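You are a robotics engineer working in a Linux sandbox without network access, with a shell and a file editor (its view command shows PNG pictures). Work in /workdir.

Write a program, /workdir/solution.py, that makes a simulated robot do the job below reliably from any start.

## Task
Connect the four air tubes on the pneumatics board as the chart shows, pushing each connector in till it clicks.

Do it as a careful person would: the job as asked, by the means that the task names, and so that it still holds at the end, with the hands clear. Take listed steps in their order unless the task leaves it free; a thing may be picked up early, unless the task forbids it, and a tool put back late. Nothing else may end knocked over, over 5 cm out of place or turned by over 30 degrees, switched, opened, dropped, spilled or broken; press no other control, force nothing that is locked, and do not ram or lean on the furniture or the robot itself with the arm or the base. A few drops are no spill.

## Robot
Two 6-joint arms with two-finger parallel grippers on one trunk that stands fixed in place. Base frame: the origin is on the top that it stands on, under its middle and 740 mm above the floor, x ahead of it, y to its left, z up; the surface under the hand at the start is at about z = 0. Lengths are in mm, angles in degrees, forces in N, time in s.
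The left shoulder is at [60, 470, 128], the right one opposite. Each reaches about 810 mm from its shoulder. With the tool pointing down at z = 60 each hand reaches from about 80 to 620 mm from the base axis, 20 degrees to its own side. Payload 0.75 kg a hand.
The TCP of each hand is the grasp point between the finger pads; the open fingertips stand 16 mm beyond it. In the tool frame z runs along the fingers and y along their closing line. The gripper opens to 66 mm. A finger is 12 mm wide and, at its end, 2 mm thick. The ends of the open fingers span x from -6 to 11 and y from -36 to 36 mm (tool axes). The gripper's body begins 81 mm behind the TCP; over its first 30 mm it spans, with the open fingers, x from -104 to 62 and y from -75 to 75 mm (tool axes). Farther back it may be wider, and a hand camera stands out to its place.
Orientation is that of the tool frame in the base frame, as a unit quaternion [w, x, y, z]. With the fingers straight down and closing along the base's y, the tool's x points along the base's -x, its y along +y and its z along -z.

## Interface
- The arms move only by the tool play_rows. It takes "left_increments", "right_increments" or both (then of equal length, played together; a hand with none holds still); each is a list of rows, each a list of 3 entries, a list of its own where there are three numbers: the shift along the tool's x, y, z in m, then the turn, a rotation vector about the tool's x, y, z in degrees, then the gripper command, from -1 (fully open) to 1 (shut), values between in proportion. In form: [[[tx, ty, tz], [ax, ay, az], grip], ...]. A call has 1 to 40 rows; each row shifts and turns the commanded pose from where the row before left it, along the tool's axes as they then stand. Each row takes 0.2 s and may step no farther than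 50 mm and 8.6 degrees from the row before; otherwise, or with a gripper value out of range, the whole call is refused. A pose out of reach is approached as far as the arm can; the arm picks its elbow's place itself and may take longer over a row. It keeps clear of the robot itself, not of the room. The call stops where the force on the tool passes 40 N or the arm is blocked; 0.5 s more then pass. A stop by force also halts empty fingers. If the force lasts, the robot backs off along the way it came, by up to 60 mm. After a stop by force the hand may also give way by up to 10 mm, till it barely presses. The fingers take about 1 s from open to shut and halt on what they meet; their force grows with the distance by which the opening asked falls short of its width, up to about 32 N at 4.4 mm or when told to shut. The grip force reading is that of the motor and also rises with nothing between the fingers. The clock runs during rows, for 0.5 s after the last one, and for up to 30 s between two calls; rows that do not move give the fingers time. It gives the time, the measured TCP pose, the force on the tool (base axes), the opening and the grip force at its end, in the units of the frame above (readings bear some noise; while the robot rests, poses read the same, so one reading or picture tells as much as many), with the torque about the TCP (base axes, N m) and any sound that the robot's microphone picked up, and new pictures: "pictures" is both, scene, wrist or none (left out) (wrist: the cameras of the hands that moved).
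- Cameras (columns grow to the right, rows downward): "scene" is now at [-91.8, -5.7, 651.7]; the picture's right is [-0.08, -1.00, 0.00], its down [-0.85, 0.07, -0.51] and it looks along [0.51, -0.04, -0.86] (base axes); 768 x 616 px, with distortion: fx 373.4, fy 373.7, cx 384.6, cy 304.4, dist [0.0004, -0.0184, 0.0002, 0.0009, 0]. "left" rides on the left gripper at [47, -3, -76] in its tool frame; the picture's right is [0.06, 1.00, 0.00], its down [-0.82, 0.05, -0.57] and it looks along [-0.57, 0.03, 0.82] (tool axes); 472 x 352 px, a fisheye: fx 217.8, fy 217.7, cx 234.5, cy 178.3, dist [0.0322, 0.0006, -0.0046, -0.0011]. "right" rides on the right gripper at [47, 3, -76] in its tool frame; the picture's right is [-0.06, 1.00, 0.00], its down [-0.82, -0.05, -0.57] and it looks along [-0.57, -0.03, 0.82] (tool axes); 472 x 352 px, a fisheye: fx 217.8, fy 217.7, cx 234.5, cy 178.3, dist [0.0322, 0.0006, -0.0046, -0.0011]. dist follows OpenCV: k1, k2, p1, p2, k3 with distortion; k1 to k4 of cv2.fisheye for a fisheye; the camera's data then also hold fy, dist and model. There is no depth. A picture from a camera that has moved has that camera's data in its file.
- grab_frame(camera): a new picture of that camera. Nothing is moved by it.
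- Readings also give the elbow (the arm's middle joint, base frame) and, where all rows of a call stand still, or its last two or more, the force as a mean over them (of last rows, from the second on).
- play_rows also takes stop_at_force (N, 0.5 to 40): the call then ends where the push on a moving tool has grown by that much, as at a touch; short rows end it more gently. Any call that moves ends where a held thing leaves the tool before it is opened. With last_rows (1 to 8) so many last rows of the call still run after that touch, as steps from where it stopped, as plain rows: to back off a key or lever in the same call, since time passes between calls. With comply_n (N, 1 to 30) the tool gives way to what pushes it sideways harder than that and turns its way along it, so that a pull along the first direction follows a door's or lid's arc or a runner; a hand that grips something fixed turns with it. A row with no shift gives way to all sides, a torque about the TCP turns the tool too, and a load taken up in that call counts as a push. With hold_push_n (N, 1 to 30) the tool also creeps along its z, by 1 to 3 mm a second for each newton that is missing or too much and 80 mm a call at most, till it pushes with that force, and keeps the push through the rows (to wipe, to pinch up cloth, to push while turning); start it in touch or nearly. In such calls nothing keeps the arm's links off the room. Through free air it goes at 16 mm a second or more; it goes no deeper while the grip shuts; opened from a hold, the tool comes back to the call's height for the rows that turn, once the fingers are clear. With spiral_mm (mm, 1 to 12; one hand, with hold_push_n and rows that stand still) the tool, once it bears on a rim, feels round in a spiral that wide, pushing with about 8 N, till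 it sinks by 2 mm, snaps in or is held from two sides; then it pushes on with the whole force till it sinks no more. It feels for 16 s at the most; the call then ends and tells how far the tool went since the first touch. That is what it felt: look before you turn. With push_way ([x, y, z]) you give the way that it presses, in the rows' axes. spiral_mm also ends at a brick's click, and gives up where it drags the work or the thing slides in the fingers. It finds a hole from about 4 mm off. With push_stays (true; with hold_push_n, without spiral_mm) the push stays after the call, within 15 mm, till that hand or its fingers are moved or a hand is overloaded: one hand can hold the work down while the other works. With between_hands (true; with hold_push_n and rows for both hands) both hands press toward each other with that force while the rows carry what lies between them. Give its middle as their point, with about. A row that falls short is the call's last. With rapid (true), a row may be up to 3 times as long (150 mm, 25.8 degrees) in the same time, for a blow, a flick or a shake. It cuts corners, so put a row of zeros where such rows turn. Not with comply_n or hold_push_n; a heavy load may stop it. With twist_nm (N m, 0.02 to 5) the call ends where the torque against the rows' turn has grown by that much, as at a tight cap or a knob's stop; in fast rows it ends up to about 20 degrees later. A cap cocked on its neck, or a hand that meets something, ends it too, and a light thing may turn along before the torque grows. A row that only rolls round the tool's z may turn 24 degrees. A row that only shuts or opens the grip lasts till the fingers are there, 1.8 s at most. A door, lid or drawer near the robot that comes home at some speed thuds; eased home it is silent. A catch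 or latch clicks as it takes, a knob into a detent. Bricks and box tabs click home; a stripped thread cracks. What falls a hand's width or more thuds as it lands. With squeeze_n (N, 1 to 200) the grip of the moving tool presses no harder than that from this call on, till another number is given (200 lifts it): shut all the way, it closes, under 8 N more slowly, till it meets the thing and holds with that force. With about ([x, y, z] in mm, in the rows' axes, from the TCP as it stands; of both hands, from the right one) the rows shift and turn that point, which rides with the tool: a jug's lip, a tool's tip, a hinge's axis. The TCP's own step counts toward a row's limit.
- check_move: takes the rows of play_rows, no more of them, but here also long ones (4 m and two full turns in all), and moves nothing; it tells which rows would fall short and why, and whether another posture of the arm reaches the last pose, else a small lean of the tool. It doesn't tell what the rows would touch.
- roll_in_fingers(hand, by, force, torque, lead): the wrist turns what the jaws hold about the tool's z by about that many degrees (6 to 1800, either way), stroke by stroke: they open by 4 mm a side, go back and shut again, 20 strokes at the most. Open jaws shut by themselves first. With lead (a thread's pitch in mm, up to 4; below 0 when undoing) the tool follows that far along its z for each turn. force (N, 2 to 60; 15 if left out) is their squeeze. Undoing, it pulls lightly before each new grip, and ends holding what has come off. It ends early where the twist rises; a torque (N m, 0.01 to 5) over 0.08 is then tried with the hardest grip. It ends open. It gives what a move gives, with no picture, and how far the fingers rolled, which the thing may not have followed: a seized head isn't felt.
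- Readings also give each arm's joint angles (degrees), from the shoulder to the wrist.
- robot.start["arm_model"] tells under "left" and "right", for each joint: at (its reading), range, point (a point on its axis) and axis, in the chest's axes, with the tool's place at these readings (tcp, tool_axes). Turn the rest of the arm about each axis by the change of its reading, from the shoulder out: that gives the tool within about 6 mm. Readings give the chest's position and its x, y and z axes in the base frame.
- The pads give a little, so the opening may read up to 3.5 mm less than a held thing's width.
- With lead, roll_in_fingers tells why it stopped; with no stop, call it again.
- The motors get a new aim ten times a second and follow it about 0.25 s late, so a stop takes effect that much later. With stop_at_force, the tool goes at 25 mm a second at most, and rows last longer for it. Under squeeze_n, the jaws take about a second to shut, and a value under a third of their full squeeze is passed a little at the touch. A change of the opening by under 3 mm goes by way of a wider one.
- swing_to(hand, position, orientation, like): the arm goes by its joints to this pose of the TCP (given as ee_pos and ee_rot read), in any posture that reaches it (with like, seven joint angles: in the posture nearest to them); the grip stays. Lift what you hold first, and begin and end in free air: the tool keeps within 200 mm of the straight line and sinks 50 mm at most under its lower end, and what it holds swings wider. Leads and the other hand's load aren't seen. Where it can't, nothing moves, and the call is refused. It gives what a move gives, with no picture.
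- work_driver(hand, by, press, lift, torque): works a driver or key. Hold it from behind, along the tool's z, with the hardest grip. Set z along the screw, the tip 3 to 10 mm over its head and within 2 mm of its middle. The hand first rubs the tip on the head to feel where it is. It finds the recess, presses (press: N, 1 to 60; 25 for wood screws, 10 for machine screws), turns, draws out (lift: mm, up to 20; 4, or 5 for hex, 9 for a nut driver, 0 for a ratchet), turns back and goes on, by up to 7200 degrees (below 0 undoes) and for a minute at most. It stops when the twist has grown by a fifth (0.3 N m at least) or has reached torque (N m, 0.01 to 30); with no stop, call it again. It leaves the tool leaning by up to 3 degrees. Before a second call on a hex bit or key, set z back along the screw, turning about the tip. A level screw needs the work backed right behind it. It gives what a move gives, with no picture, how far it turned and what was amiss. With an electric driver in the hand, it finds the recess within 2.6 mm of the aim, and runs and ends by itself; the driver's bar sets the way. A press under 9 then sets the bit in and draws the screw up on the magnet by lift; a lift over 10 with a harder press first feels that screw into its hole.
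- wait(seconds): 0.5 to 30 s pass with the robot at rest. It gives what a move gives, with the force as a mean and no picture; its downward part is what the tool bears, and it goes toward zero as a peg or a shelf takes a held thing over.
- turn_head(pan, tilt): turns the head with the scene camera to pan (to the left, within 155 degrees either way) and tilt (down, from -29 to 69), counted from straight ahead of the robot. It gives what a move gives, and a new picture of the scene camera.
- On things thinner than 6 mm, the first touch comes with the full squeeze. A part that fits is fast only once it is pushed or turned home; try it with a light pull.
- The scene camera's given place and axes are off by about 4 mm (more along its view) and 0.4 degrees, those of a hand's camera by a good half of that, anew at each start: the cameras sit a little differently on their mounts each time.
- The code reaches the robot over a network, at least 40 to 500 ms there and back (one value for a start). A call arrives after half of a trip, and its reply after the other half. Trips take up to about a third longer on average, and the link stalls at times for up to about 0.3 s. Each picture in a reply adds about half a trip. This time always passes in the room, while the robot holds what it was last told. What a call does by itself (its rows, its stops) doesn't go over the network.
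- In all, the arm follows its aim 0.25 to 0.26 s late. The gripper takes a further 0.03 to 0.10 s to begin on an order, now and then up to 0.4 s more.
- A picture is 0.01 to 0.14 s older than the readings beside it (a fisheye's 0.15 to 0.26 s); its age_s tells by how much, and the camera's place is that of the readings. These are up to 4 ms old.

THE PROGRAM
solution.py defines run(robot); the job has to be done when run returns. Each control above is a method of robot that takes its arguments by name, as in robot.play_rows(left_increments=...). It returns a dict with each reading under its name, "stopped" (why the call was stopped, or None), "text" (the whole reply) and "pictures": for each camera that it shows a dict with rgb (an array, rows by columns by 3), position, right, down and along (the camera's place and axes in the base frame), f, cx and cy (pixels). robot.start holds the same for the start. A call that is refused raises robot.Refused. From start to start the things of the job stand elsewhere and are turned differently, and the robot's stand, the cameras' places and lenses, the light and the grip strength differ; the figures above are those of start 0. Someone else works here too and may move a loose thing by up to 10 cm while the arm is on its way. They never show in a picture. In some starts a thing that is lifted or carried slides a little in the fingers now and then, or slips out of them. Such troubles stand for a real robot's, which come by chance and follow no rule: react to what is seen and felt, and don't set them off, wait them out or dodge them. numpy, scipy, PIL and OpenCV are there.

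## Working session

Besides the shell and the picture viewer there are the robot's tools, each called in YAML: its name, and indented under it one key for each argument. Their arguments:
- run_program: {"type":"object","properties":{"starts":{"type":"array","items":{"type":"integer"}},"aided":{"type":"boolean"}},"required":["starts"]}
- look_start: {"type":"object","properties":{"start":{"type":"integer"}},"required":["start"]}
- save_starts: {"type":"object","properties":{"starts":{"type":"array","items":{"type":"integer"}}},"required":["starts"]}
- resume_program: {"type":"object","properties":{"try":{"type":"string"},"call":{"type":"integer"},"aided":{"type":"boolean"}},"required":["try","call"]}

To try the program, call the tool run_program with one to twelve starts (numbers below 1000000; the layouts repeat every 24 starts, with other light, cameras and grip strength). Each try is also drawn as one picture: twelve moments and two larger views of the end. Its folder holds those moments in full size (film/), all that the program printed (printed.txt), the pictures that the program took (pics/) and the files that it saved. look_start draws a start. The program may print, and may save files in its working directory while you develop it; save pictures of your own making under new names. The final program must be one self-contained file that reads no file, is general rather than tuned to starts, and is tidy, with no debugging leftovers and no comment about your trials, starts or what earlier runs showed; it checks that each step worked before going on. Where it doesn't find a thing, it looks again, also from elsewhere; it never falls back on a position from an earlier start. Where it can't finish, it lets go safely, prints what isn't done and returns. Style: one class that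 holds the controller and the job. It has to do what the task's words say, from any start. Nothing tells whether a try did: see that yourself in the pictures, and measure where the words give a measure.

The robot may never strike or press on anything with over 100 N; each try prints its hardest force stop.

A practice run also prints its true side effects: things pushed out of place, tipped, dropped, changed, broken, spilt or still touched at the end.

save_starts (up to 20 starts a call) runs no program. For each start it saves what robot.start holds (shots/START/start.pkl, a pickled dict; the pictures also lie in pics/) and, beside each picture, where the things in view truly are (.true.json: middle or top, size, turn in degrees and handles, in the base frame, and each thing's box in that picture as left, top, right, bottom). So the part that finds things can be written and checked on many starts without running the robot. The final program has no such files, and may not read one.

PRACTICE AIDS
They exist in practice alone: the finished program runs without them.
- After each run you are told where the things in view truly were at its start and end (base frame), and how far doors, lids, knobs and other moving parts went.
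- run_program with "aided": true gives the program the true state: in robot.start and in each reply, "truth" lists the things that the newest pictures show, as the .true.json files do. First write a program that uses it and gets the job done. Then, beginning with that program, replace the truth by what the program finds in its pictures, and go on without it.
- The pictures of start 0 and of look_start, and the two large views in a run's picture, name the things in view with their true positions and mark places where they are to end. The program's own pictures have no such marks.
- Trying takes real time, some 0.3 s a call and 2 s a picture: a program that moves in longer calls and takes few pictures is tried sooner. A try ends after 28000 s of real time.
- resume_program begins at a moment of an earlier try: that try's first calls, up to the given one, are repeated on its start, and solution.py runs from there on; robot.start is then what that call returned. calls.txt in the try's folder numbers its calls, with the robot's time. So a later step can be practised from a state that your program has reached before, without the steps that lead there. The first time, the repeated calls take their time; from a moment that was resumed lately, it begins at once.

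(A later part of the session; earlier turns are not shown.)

View /workdir/v/a.png

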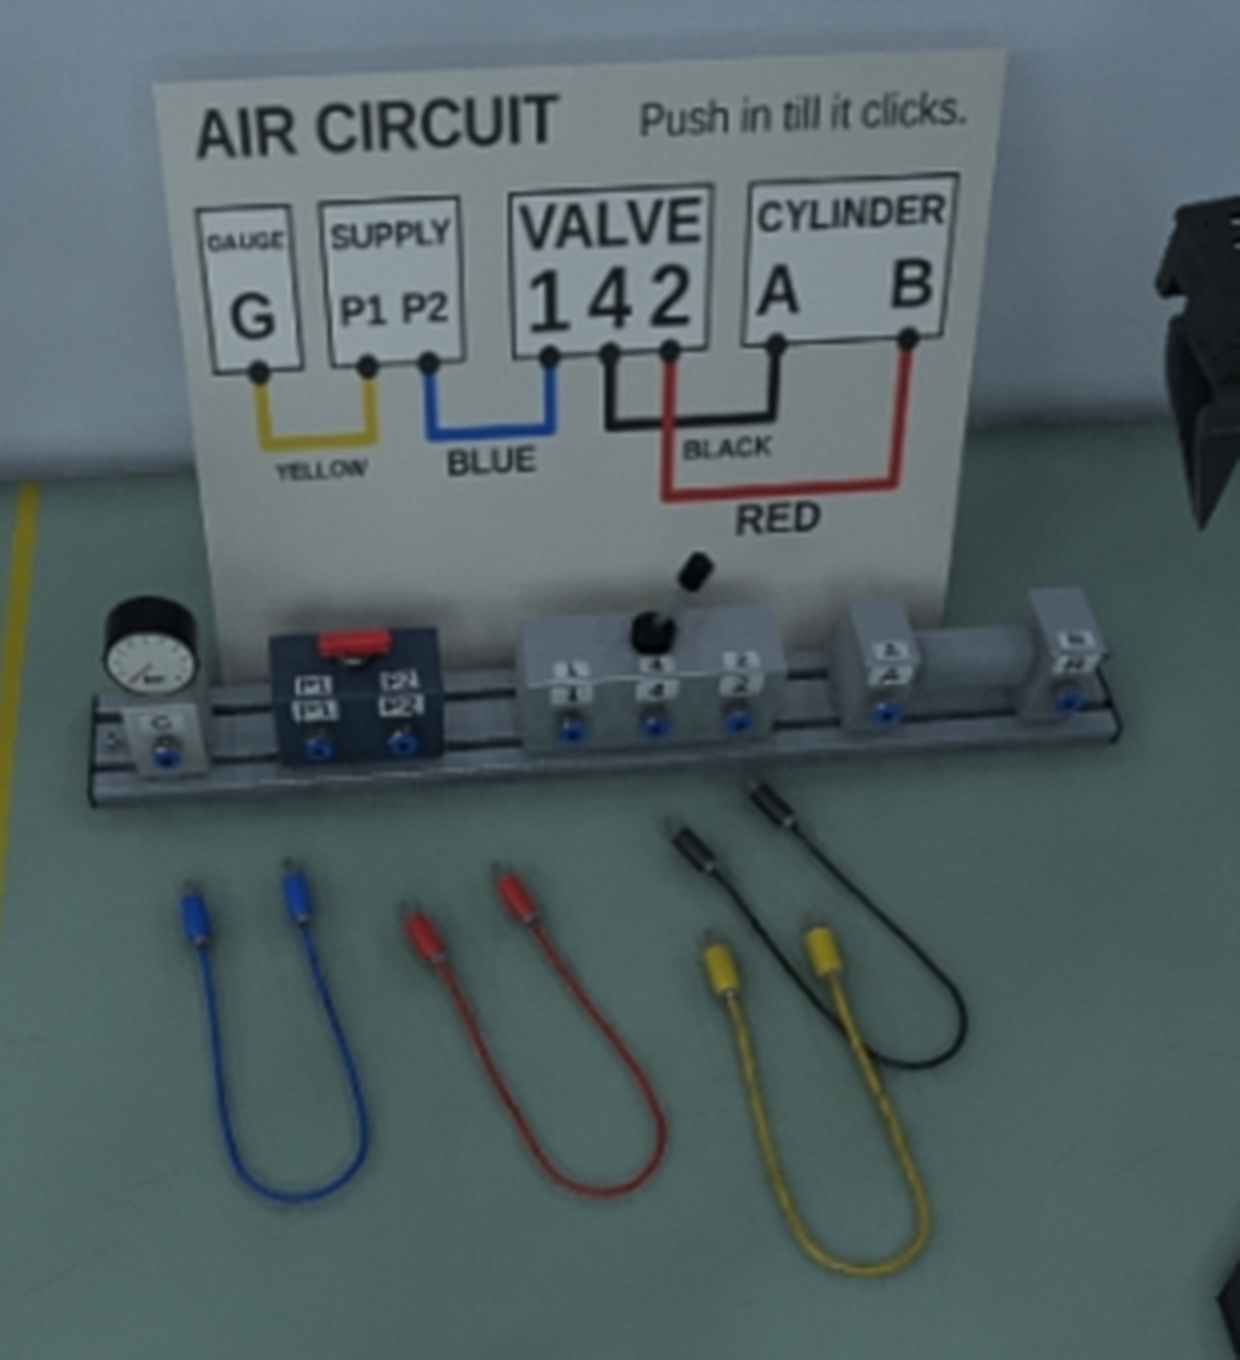

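View /workdir/v/b.png

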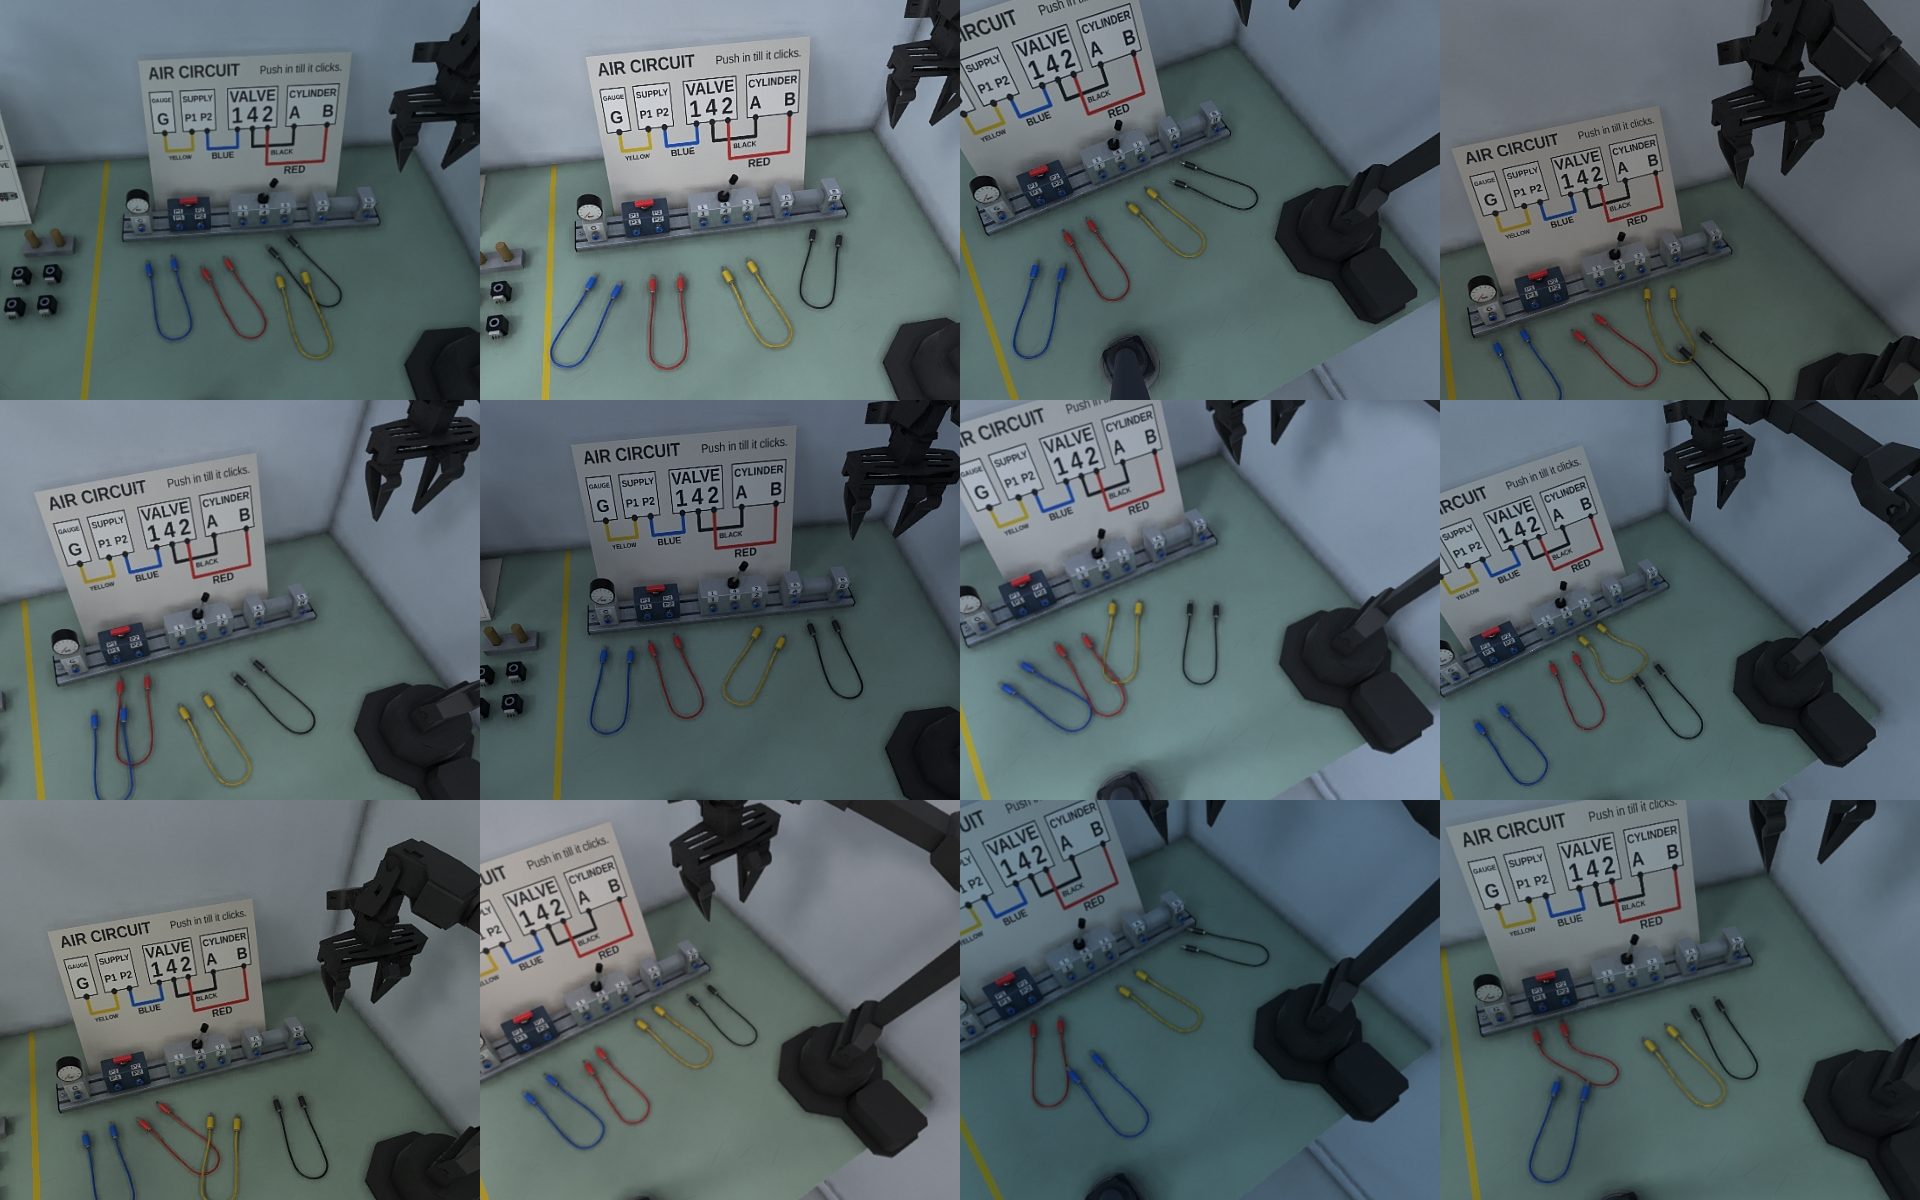

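View /workdir/v/c.png

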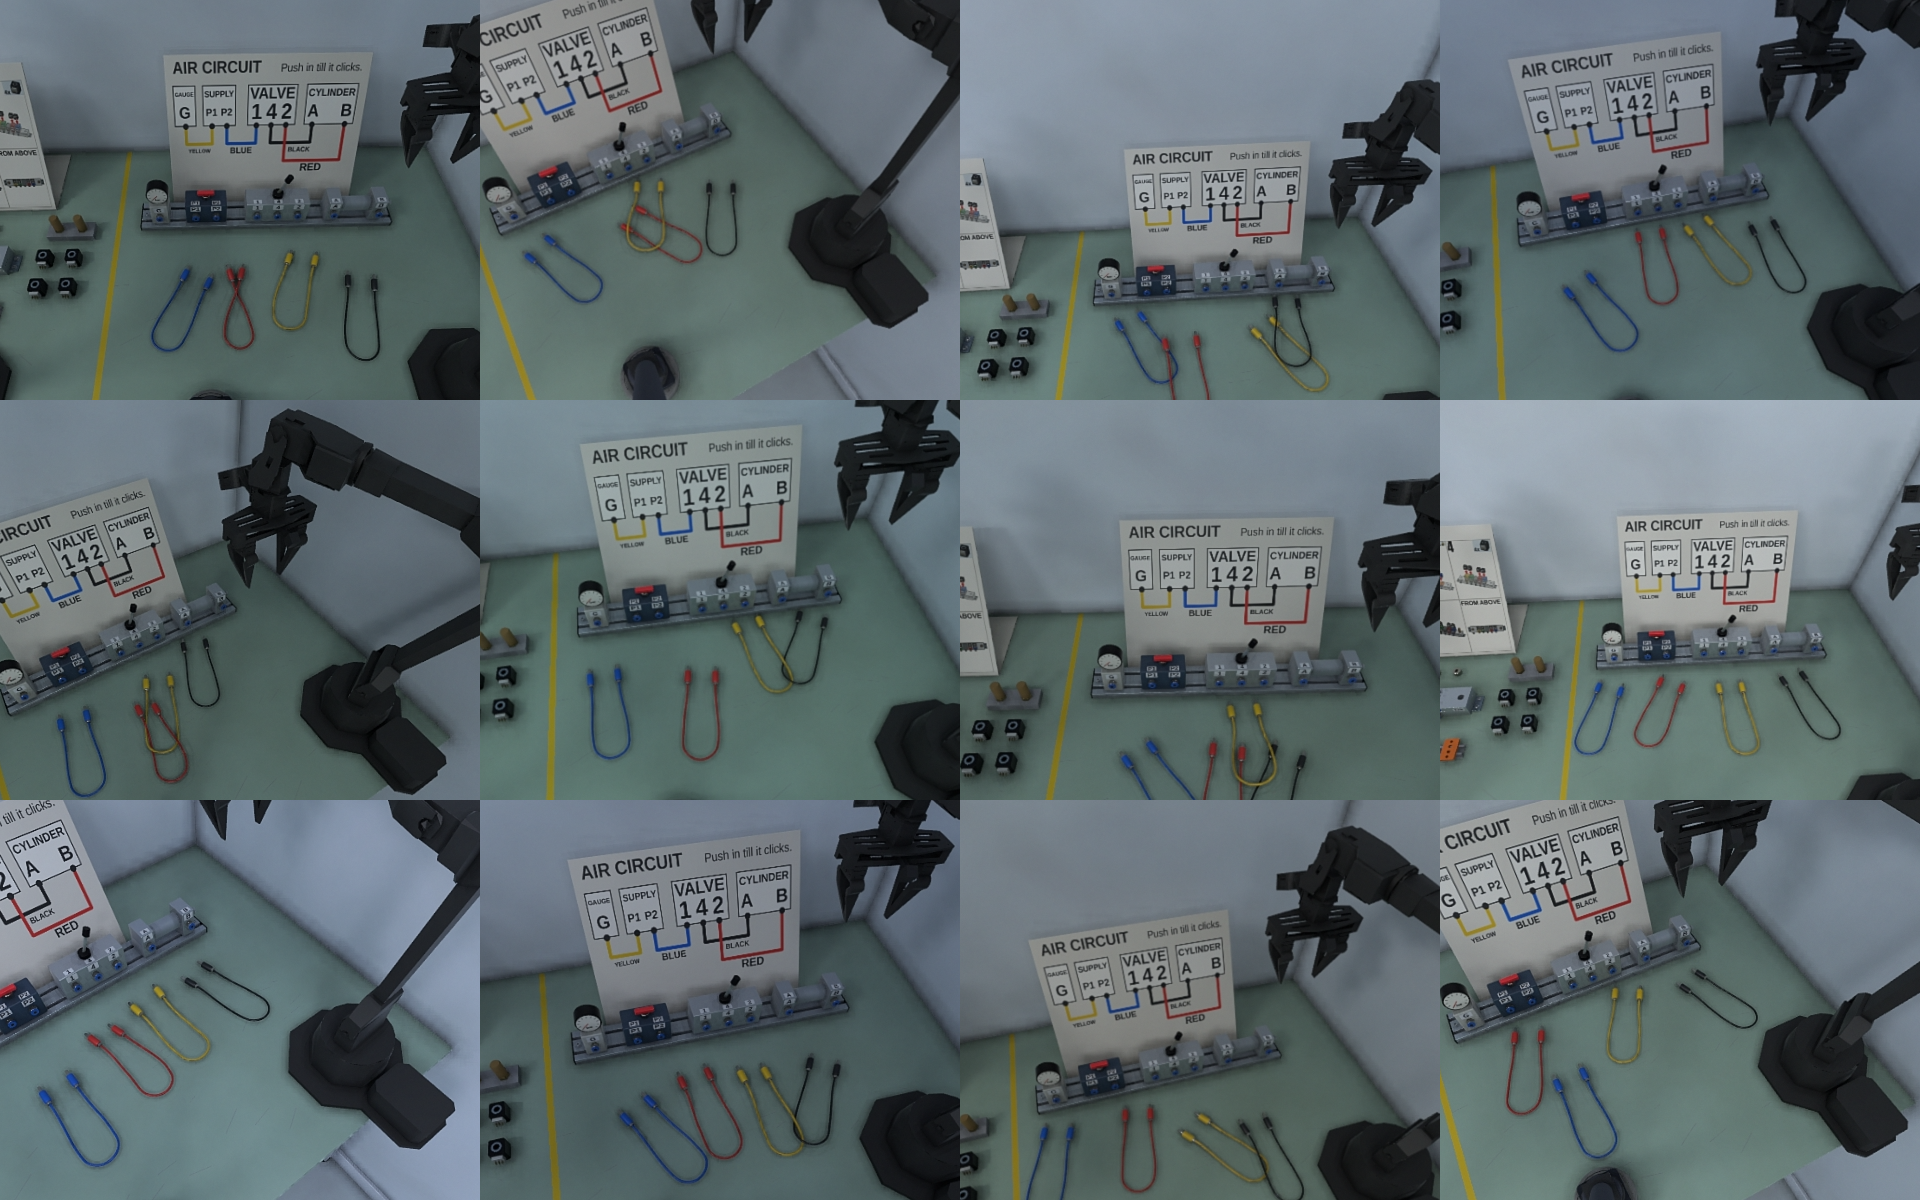

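```bash
cd /workdir; python3 -c "
import json,pickle,numpy as np
names=set()
for i in range(24):
    s=pickle.load(open(f'shots/{i}/start.pkl','rb'))
    t=json.load(open(f'shots/{i}/pics/000_scene.true.json'))
    for th in t['things']: names.add(th['name'])
    p=s['pictures']['scene']
    print(i,'head',s['head pan, tilt'],'cam',p['position'],p['f'],'L',s['left_ee_pos'],'R',s['right_ee_pos'],s['chest position'])
    print('    ',' '.join('%s(%d,%d,%d|%d,%d)'%(th['name'][:3],*th['centre'],th['yaw'],th['tilt']) for th in t['things'] if 'connector' in th['name']))
print(names)
"
```

```text
0 head [-4.8, 59.0] cam [-91.8  -5.7 651.7] 373.4 L [395.9, 468.1, 260.8] R [335.5, -360.1, 267.4] [0.1, -0.0, 128.1]
     yel(296,-172,7|-84,90) yel(302,-226,7|-85,88) blu(349,95,7|-80,90) blu(358,42,7|-80,90) bla(371,-168,7|-61,90) bla(397,-216,7|-61,90) red(327,-21,7|-68,90) red(348,-71,7|-68,90)
1 head [-9.0, 58.4] cam [-91.7 -10.8 652.4] 399.5 L [395.7, 470.0, 260.8] R [399.2, -438.2, 267.0] [0.1, 0.0, 128.1]
     yel(319,-137,7|-76,90) yel(333,-190,7|-76,90) blu(345,121,7|-119,90) blu(319,74,7|-119,90) bla(391,-335,7|-115,90) bla(368,-384,7|-115,90) red(323,7,7|-96,90) red(317,-47,7|-96,90)
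2 head [-27.6, 68.8] cam [-110.1  -26.1  641. ] 353.2 L [300.2, 469.2, 324.1] R [250.4, -336.1, 373.6] [0.2, 0.2, 127.9]
     yel(299,-138,7|-72,90) yel(315,-189,7|-72,90) blu(258,90,7|-124,90) blu(228,45,7|-124,90) bla(310,-251,7|-51,90) bla(344,-293,7|-51,90) red(296,9,7|-84,90) red(302,-45,7|-84,90)
3 head [-23.9, 48.2] cam [-87.3 -32.3 665.6] 417.4 L [300.2, 469.8, 324.1] R [294.2, -358.4, 360.8] [-0.0, 0.1, 127.9]
     yel(441,-247,7|-112,90) yel(421,-297,7|-112,90) blu(431,64,7|-79,90) blu(441,11,7|-79,90) bla(282,-253,7|-73,90) bla(298,-304,7|-73,90) red(396,-83,7|-66,90) red(418,-132,7|-66,90)
4 head [-18.2, 58.4] cam [-94.4 -21.6 652.3] 372.2 L [299.7, 470.2, 322.4] R [298.7, -431.8, 328.1] [-0.1, -0.1, 128.0]
     yel(240,-72,7|-79,90) yel(250,-125,7|-79,90) blu(277,93,7|-97,90) blu(274,38,6|-100,90) bla(277,-199,7|-67,90) bla(298,-248,7|-67,90) red(337,32,7|-103,90) red(330,-22,7|-101,90)
5 head [-7.3, 60.1] cam [-93.4  -8.5 650.3] 384.6 L [395.6, 470.1, 261.0] R [358.3, -338.0, 267.3] [0.1, -0.0, 128.0]
     yel(382,-198,7|-126,90) yel(350,-241,7|-126,90) blu(369,121,7|-99,90) blu(360,67,7|-99,90) bla(378,-311,7|-88,90) bla(379,-365,7|-88,90) red(370,24,7|-78,90) red(382,-29,7|-78,90)
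6 head [-28.5, 64.6] cam [-105.7  -29.5  645.3] 376.3 L [396.3, 468.9, 282.0] R [331.8, -398.2, 288.7] [0.0, 0.1, 127.9]
     yel(374,-139,7|-119,90) yel(349,-188,7|-120,90) blu(301,112,7|-60,90) blu(328,66,7|-60,90) bla(298,-281,7|-123,90) bla(269,-326,7|-123,90) red(333,-6,7|-82,90) red(326,-61,7|-86,88)
7 head [-32.7, 60.3] cam [-103.7  -36.1  650.1] 350.9 L [395.5, 471.3, 260.8] R [343.0, -434.0, 268.0] [0.0, 0.2, 128.0]
     yel(395,-162,7|-78,90) yel(405,-215,7|-78,90) blu(316,110,7|-79,90) blu(326,57,7|-79,90) bla(235,-214,7|-89,90) bla(237,-268,7|-89,90) red(363,-74,7|-95,90) red(359,-127,7|-95,90)
8 head [-17.7, 51.9] cam [-87.6 -23.2 660.7] 380.7 L [395.5, 471.5, 260.7] R [299.6, -378.5, 267.7] [0.1, 0.1, 128.1]
     yel(310,-137,7|-110,89) yel(289,-187,7|-112,90) blu(345,107,7|-86,90) blu(349,54,7|-86,90) bla(308,-282,7|-98,90) bla(301,-335,7|-98,90) red(344,-6,7|-60,90) red(371,-53,7|-60,90)
9 head [-33.1, 61.6] cam [-105.2  -35.7  648.6] 363.2 L [396.2, 469.6, 293.3] R [285.0, -339.6, 300.1] [-0.1, -0.2, 127.8]
     yel(374,-203,7|-76,90) yel(387,-255,7|-76,90) blu(338,68,7|-75,90) blu(353,17,7|-73,90) bla(371,-336,7|-85,90) bla(375,-389,7|-85,90) red(337,-60,7|-87,90) red(356,-96,7|-83,90)
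10 head [-35.7, 65.3] cam [-110.6  -35.6  644.5] 380.6 L [300.3, 470.5, 324.2] R [298.7, -347.2, 333.1] [0.2, -0.2, 127.9]
     yel(362,-235,7|-74,90) yel(377,-287,7|-74,90) blu(254,-55,7|-85,90) blu(259,-109,7|-85,90) bla(374,-413,7|-53,90) bla(407,-456,7|-53,90) red(389,-42,7|-116,90) red(366,-91,7|-116,90)
11 head [-19.1, 62.3] cam [-99.  -21.2 647.9] 403.4 L [300.2, 471.2, 323.9] R [270.0, -320.2, 367.0] [0.1, 0.0, 128.0]
     yel(302,-146,7|-72,90) yel(319,-197,7|-72,90) blu(272,40,7|-119,90) blu(246,-8,7|-119,90) bla(345,-257,7|-86,90) bla(349,-310,7|-86,90) red(392,52,7|-89,90) red(393,-2,7|-89,90)
12 head [-1.5, 60.1] cam [-92.9  -1.8 650.3] 355.0 L [396.6, 471.6, 293.0] R [313.9, -328.4, 301.1] [-0.1, -0.1, 127.9]
     yel(339,-177,7|-113,90) yel(332,-232,7|-110,90) blu(304,48,7|-114,90) blu(282,-2,7|-114,90) bla(282,-293,7|-101,90) bla(271,-345,7|-101,90) red(302,-45,9|104,97) red(304,-71,7|75,90)
13 head [-29.0, 66.8] cam [-108.5  -28.6  643. ] 348.1 L [395.7, 469.9, 259.4] R [400.0, -375.2, 266.5] [0.1, 0.2, 128.1]
     yel(398,-158,7|-118,90) yel(373,-206,7|-118,90) blu(343,116,7|-68,90) blu(364,66,7|-68,90) bla(317,-300,7|-120,90) bla(289,-346,7|-120,90) red(312,-87,7|-60,90) red(339,-134,7|-60,90)
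14 head [-4.1, 49.8] cam [-82.2  -5.6 663.4] 354.4 L [395.5, 468.7, 261.2] R [380.6, -359.1, 267.3] [0.2, -0.0, 128.0]
     yel(323,-207,7|-61,90) yel(350,-254,7|-61,90) blu(366,92,7|-62,90) blu(386,42,7|-61,90) bla(405,-273,7|-100,90) bla(397,-326,6|-100,90) red(309,-9,10|-83,89) red(314,-78,7|-89,90)
15 head [-14.1, 60.7] cam [-95.5 -16.2 649.6] 363.0 L [395.9, 471.1, 260.6] R [382.9, -369.9, 267.0] [-0.1, 0.1, 127.9]
     yel(380,-212,7|-73,90) yel(396,-263,7|-73,90) blu(287,66,7|-64,90) blu(311,17,7|-64,90) bla(349,-351,7|-88,90) bla(351,-405,7|-88,90) red(389,-101,7|-93,90) red(386,-155,7|-93,90)
16 head [-31.6, 57.0] cam [-99.8 -37.  654.1] 351.6 L [395.4, 468.5, 261.5] R [268.3, -358.6, 268.2] [0.0, 0.1, 128.0]
     yel(348,-128,7|-113,90) yel(326,-178,6|-110,90) blu(351,66,7|-99,90) blu(342,13,7|-99,90) bla(395,-250,7|-111,90) bla(376,-300,7|-111,90) red(296,-85,7|-94,88) red(281,-117,6|-91,90)
17 head [-9.6, 60.3] cam [-94.1 -11.2 650. ] 378.9 L [396.4, 471.4, 285.3] R [345.1, -342.3, 291.6] [-0.1, 0.0, 128.0]
     yel(395,-178,7|-80,90) yel(404,-231,7|-82,90) blu(319,131,7|-87,90) blu(321,77,7|-87,90) bla(404,-321,6|-118,90) bla(378,-369,7|-118,90) red(295,-59,7|-101,90) red(285,-112,7|-101,90)
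18 head [-1.7, 50.7] cam [-81.5  -2.4 660.6] 403.2 L [300.5, 469.2, 323.3] R [287.3, -304.2, 329.4] [0.1, -0.1, 128.0]
     yel(383,-132,7|-87,90) yel(385,-186,7|-87,90) blu(276,75,7|-57,90) blu(305,30,7|-57,90) bla(291,-202,7|-117,90) bla(266,-250,7|-117,90) red(297,-89,7|-101,90) red(287,-142,7|-101,90)
19 head [-4.1, 52.9] cam [-85.3  -5.4 659.3] 348.2 L [395.6, 469.4, 291.6] R [367.1, -469.0, 298.1] [-0.1, -0.0, 128.1]
     yel(398,-188,7|-89,90) yel(399,-242,7|-89,90) blu(420,94,7|-107,90) blu(404,42,7|-107,90) bla(411,-343,7|-77,90) bla(423,-395,7|-77,90) red(426,-53,7|-115,90) red(404,-102,7|-115,90)
20 head [-38.0, 62.5] cam [-109.3  -39.7  647.7] 415.5 L [396.2, 469.3, 293.6] R [363.4, -451.2, 299.8] [-0.1, -0.1, 128.2]
     yel(392,-229,7|-85,90) yel(400,-290,7|-93,90) blu(331,-1,7|-90,90) blu(331,-55,7|-90,90) bla(382,-352,7|-75,90) bla(396,-404,7|-75,90) red(380,-127,7|-77,90) red(372,-173,7|-75,90)
21 head [-13.5, 59.7] cam [-94.3 -15.7 650.8] 396.2 L [395.9, 470.2, 261.2] R [363.6, -405.9, 267.8] [-0.0, 0.0, 128.0]
     yel(275,-204,7|-82,90) yel(271,-251,7|-83,89) blu(237,26,7|-61,90) blu(263,-21,7|-61,90) bla(271,-344,6|-122,90) bla(245,-388,7|-124,90) red(288,-90,7|-82,90) red(296,-143,7|-82,90)
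22 head [-16.4, 54.0] cam [-89.2 -20.8 657.9] 353.3 L [395.7, 468.9, 261.4] R [364.6, -382.7, 267.7] [-0.1, 0.0, 128.0]
     yel(237,-138,7|-52,90) yel(267,-183,7|-55,90) blu(327,142,7|-106,90) blu(312,90,7|-106,90) bla(222,-260,7|-83,88) bla(221,-313,7|-90,90) red(323,-28,7|-102,90) red(311,-81,7|-102,90)
23 head [-26.8, 64.8] cam [-105.1  -27.7  645. ] 359.4 L [396.3, 469.7, 282.0] R [307.5, -323.9, 289.0] [-0.1, -0.1, 128.0]
     yel(397,-190,7|-119,90) yel(371,-238,7|-119,90) blu(246,0,7|-90,90) blu(246,-54,7|-90,90) bla(341,-329,7|-68,90) bla(361,-380,7|-68,90) red(386,40,7|-112,90) red(366,-10,7|-112,90)
{'valve terminal leaflet', 'black connector', 'exhaust silencer', 'solenoid coil', 'seal plate', 'red air tube', 'yellow air tube', 'red connector', 'blue air tube', 'seal rest', 'black air tube', 'blue connector', 'yellow connector'}
```

look_start:
  start: 1

```text
t: 0.0
left_ee_pos: [395.7, 470.0, 260.8]
left_ee_rot: [-0.01, 0.002, 1.0, 0.001]
left_wrist_force: [0.1, 0.2, 0.5]
left_wrist_torque: [-0.01, 0.01, -0.05]
left_grip_width: 65.9
left_gripper_force: 0.1
left_joint angles: [0.1, -3.5, 0.0, 87.9, -0.1, 96.7, -0.1]
left_elbow: [100.0, 470.1, 428.5]
right_ee_pos: [399.2, -438.2, 267.0]
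right_ee_rot: [-0.009, -0.002, 1.0, -0.002]
right_wrist_force: [-0.4, -0.2, -1.0]
right_wrist_torque: [0.01, -0.01, -0.01]
right_grip_width: 66.1
right_gripper_force: 0.1
right_joint angles: [5.4, -2.5, 0.0, 85.5, -0.1, 98.1, 5.1]
right_elbow: [104.9, -466.7, 429.3]
chest position: [0.1, 0.0, 128.1]
chest axes: [[1.0, 0.0004, 0.0], [-0.0004, 1.0, 0.0], [0.0, 0.0, 1.0]]
head pan, tilt: [-9.0, 58.4]
pictures: runs/003_start1/pics/000_scene.png, runs/003_start1/pics/000_right.png, runs/003_start1/pics/000_left.png
```

View /workdir/runs/003_start1/pics/000_scene.png

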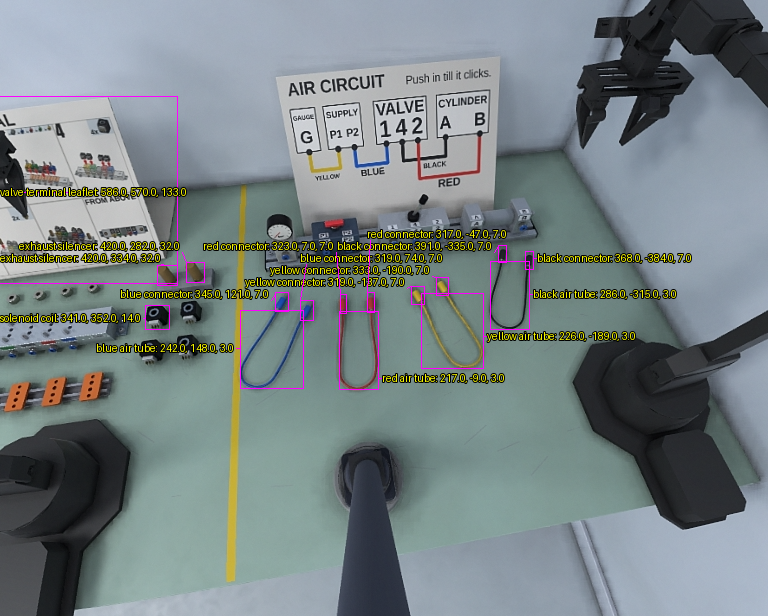

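```bash
cd /workdir; python3 -c "
from PIL import Image
W=Image.new('RGB',(4*472,3*352))
for i in range(12):
    W.paste(Image.open(f'shots/{i}/pics/000_right.png'),((i%4)*472,(i//4)*352))
W.save('v/b.png')
"
```

```text
(no output)
```

View /workdir/v/b.png

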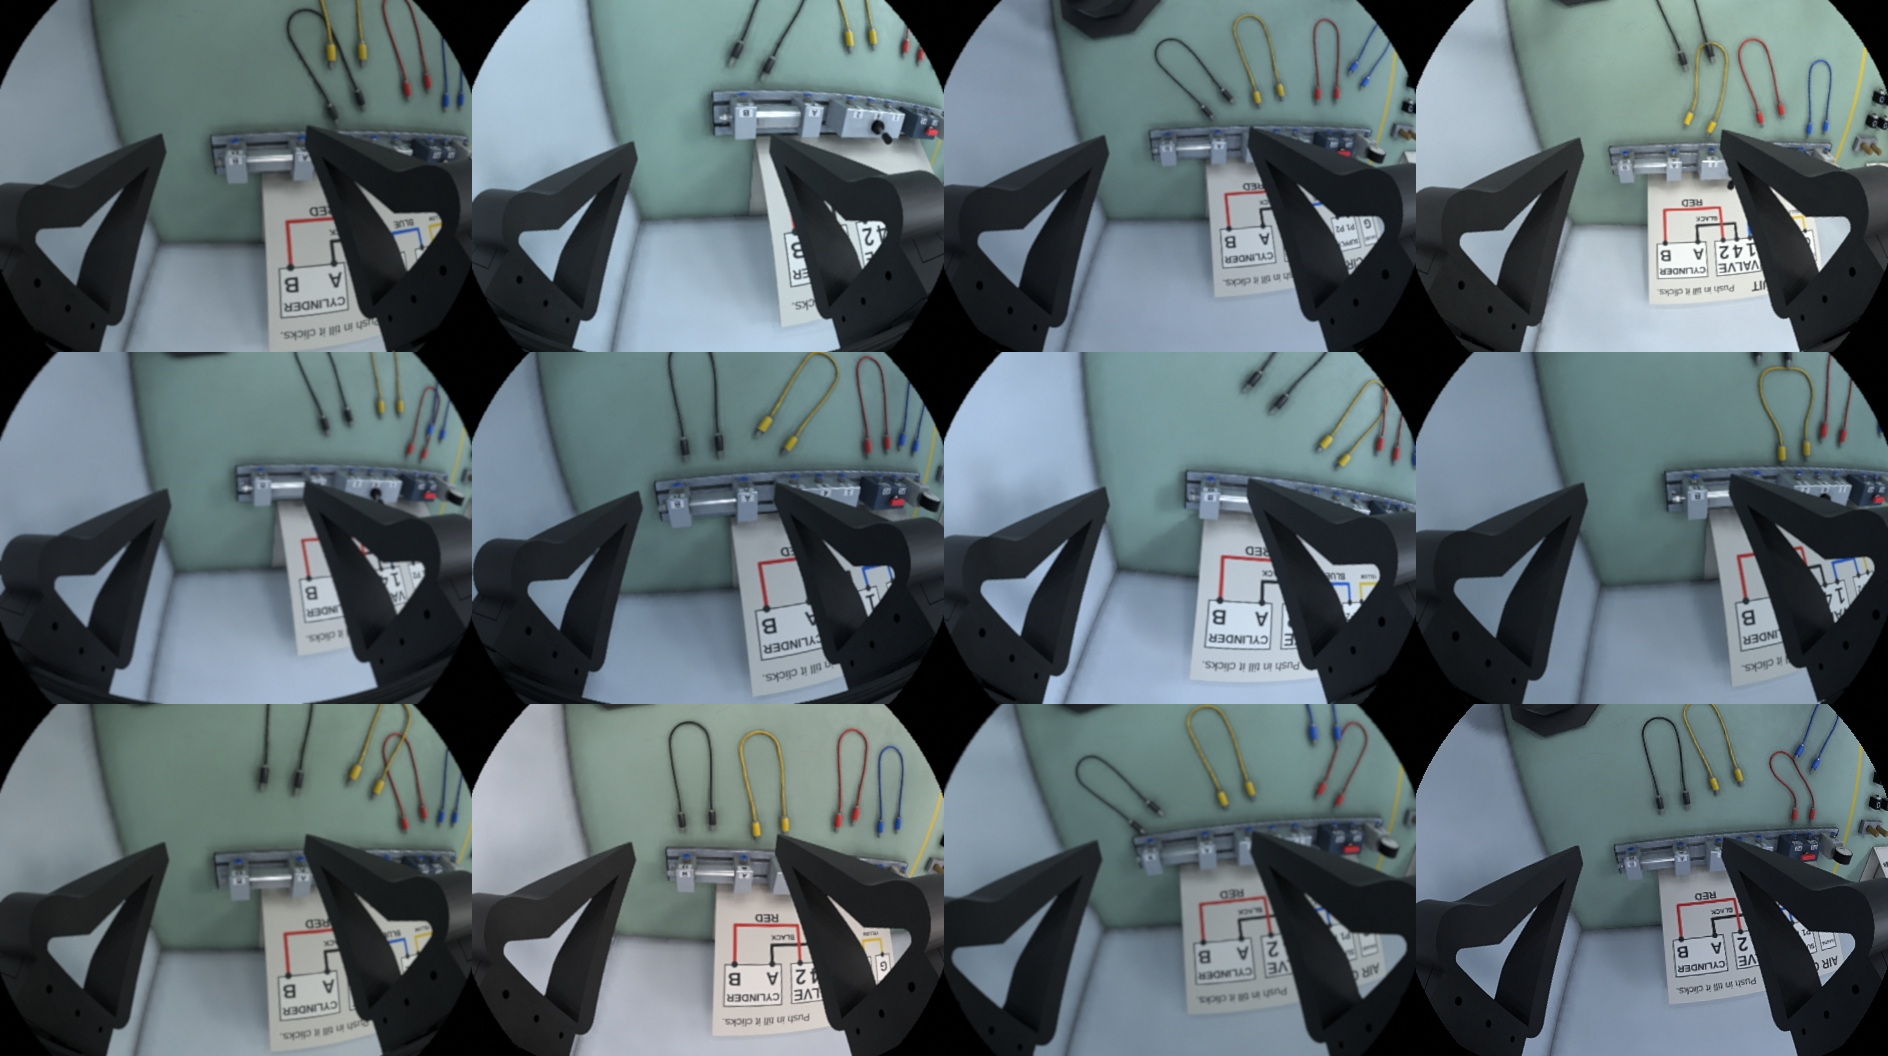

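```bash
cd /workdir; mkdir -p dev; cat > dev/geo.py <<'EOF'
import numpy as np, cv2
from scipy.spatial.transform import Rotation as Rot
def axes(p): return np.array([p['right'],p['down'],p['along']],float).T
def orth(M):
    u,_,vt=np.linalg.svd(M); return u@vt
def rays_cam(p,uv):
    uv=np.asarray(uv,float).reshape(-1,1,2)
    K=np.array([[p['f'],0,p['cx']],[0,p['fy'],p['cy']],[0,0,1.]])
    if p['model']=='fisheye': n=cv2.fisheye.undistortPoints(uv,K,np.array(p['dist'],float))
    else: n=cv2.undistortPoints(uv,K,np.array(p['dist'],float))
    n=n.reshape(-1,2); d=np.c_[n,np.ones(len(n))]
    return d/np.linalg.norm(d,axis=1,keepdims=True)
def rays(p,uv): return rays_cam(p,uv)@orth(axes(p)).T
def proj_cam(p,X):
    X=np.asarray(X,float).reshape(-1,3); d=np.array(p['dist'],float)
    if p['model']=='fisheye':
        r=np.hypot(X[:,0],X[:,1])+1e-12; th=np.arctan2(r,X[:,2]); t2=th*th
        s=th*(1+t2*(d[0]+t2*(d[1]+t2*(d[2]+t2*d[3]))))/r
        x,y=X[:,0]*s,X[:,1]*s
    else:
        a,b=X[:,0]/X[:,2],X[:,1]/X[:,2]; r2=a*a+b*b; k=1+r2*(d[0]+r2*(d[1]+r2*d[4]))
        x=a*k+2*d[2]*a*b+d[3]*(r2+2*a*a); y=b*k+d[2]*(r2+2*b*b)+2*d[3]*a*b
    return np.c_[x*p['f']+p['cx'],y*p['fy']+p['cy']]
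def proj(p,X): return proj_cam(p,(np.asarray(X,float).reshape(-1,3)-p['position'])@orth(axes(p)))
def onz(p,uv,z):
    d=rays(p,uv); o=np.array(p['position'],float)
    return o+d*((z-o[2])/d[:,2])[:,None]
EOF
python3 -c "
import sys; sys.path.insert(0,'dev')
from geo import *
import pickle
s=pickle.load(open('shots/0/start.pkl','rb')); p=s['pictures']['scene']
def f(u,v): return [270+u/4-.375,60+v/4-.375]
print('rail front-bottom',onz(p,[f(95,806),f(1118,742)],0))
for z in (30,35,40): print(z,onz(p,[f(166,755),f(318,748),f(403,743),f(572,730),f(655,725),f(738,719),f(886,712),f(1068,701)],z).round(0).tolist())
print(onz(p,[f(220,680),f(945,630)],0))
import json
for i in range(0,24):
    s=pickle.load(open(f'shots/{i}/start.pkl','rb')); p=s['pictures']['scene']
    X,Y=np.meshgrid(np.arange(620,100,-1.5),np.arange(260,-520,-1.5),indexing='ij')
    uv=proj(p,np.c_[X.ravel(),Y.ravel(),np.full(X.size,20.)]).astype(np.float32).reshape(*X.shape,2)
    im=cv2.remap(p['rgb'],uv[...,0],uv[...,1],cv2.INTER_CUBIC)[:180]
    if i==0: W=np.zeros((8*180,3*520,3),np.uint8)
    W[i//3*180:i//3*180+180,i%3*520:i%3*520+520]=im
cv2.imwrite('v/a.png',W[...,::-1])
"
```

```text
rail front-bottom [[ 424.44003705  151.71496288    0.        ]
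 [ 422.07569095 -419.74073603    0.        ]]
30 [[432.0, 108.0, 30.0], [430.0, 27.0, 30.0], [430.0, -18.0, 30.0], [431.0, -110.0, 30.0], [431.0, -155.0, 30.0], [431.0, -200.0, 30.0], [429.0, -281.0, 30.0], [429.0, -382.0, 30.0]]
35 [[428.0, 107.0, 35.0], [426.0, 27.0, 35.0], [425.0, -18.0, 35.0], [427.0, -109.0, 35.0], [426.0, -154.0, 35.0], [427.0, -199.0, 35.0], [425.0, -279.0, 35.0], [425.0, -379.0, 35.0]]
40 [[423.0, 106.0, 40.0], [421.0, 27.0, 40.0], [421.0, -18.0, 40.0], [423.0, -108.0, 40.0], [422.0, -153.0, 40.0], [423.0, -197.0, 40.0], [421.0, -277.0, 40.0], [421.0, -376.0, 40.0]]
[[ 510.34867925   83.48219591    0.        ]
 [ 513.98061187 -344.05615418    0.        ]]
```

View /workdir/v/a.png

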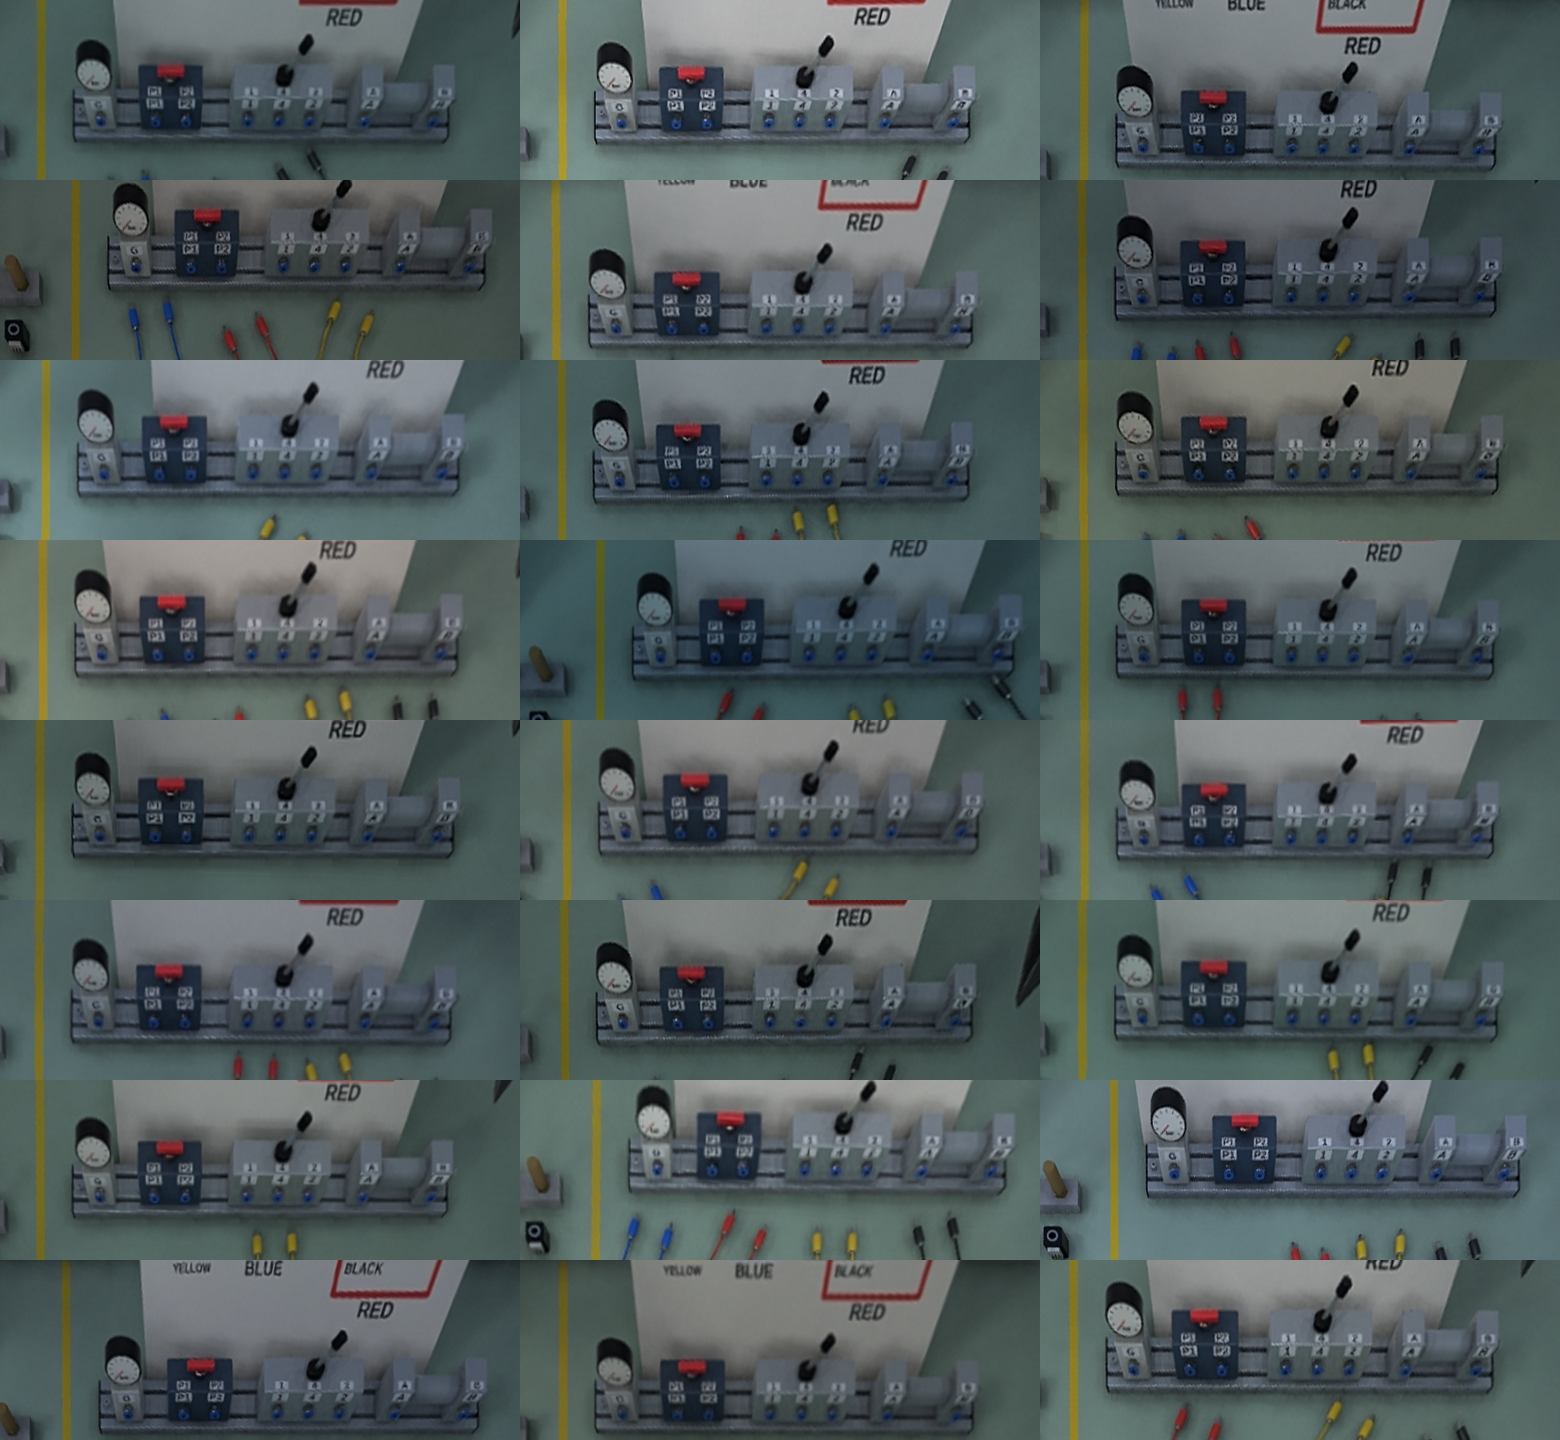

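```bash
cd /workdir; cat > dev/base.py <<'EOF'
import numpy as np, pickle, time
from scipy.spatial.transform import Rotation as Rot
def quat2R(q): return Rot.from_quat([q[1],q[2],q[3],q[0]]).as_matrix()
DOWN=np.diag([-1.,1,-1])
def ori(yaw=0,tilt=0,roll=0):
    return Rot.from_euler('ZYX',[yaw,-tilt,roll],degrees=True).as_matrix()@DOWN
class B:
    def __init__(s,robot):
        s.robot=robot; s.last=robot.start; s.log=[('start',None,robot.start)]
        s.cmd={h:s.pose(h) for h in('left','right')}; s.grip={'left':-1,'right':-1}
    def pose(s,h): return np.array(s.last[h+'_ee_pos'],float),quat2R(s.last[h+'_ee_rot'])
    def rows(s,h,p,R,grip,step=30,turn=7):
        p0,R0=s.cmd[h]; p=np.array(p,float)
        rv=Rot.from_matrix(R0.T@R).as_rotvec(degrees=True)
        n=int(max(1,np.ceil(np.linalg.norm(p-p0)/step),np.ceil(np.linalg.norm(rv)/turn)))
        out=[];Rk=R0
        for k in range(n):
            out.append([(Rk.T@(p-p0)/n/1000).tolist(),(rv/n).tolist(),grip]); Rk=Rk@Rot.from_rotvec(rv/n,degrees=True).as_matrix()
        return out
    def go(s,h,p,R,grip=None,step=30,still=2,tag='',**kw):
        if grip is None: grip=s.grip[h]
        s.grip[h]=grip
        rows=s.rows(h,p,R,grip,step)+[[[0,0,0],[0,0,0],grip]]*still
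        r=s.robot.play_rows(**{h+'_increments':rows},**kw)
        s.cmd[h]=(np.array(p,float),R); s.rec(tag,r,h); return r
    def rec(s,tag,r,h='right'):
        s.last=r; s.log.append((tag,dict(s.cmd),r))
        p,R=s.pose(h); pc,Rc=s.cmd[h]
        print(len(s.log)-1,tag,'t',r['t'],'cmd',pc.round(1),'err',(p-pc).round(1),'rot',Rot.from_matrix(R@Rc.T).as_rotvec(degrees=True).round(1),'F',r[h+'_wrist_force'],'w',r[h+'_grip_width'],r[h+'_gripper_force'],'stop',r['stopped'],r.get('sound',''))
    def save(s): pickle.dump(s.log,open('log.pkl','wb'))
EOF
cat > dev/e1.py <<'EOF'
def run(robot):
    b=B(robot); h='right'
    try:
        r=b.go(h,b.cmd[h][0],b.cmd[h][1],tag='still',pictures='none'); print(r['text']); print(r.keys())
        r=b.go(h,[300,-280,200],ori(0,0),pictures='both'); print(r['text'])
        r=b.go(h,[330,-280,100],ori(0,0),pictures='wrist')
        r=b.go(h,[330,-280,100],ori(0,30),pictures='both')
        r=b.go(h,[370,-280,60],ori(0,30),pictures='both')
        r=b.go(h,[370,-280,60],ori(0,45),pictures='both')
        r=b.go(h,[370,-200,60],ori(0,45),pictures='wrist')
        r=b.go(h,[370,-154,60],ori(0,45),pictures='wrist')
        r=b.go(h,[390,-154,50],ori(0,45),grip=0.3,still=5,pictures='both')
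        r=b.go(h,[370,-18,60],ori(0,45),pictures='both')
        r=b.go(h,[370,107,60],ori(0,45),pictures='both'); print(r['text'])
        r=b.go(h,[370,107,60],ori(0,30),pictures='both')
        r=b.go(h,[330,42,40],ori(0,30),pictures='both')
        r=b.go(h,[330,-71,40],ori(20,0),pictures='both'); print(r['text'])
    finally: b.save()
EOF
cat dev/base.py dev/e1.py > solution.py
```

```text
(no output)
```

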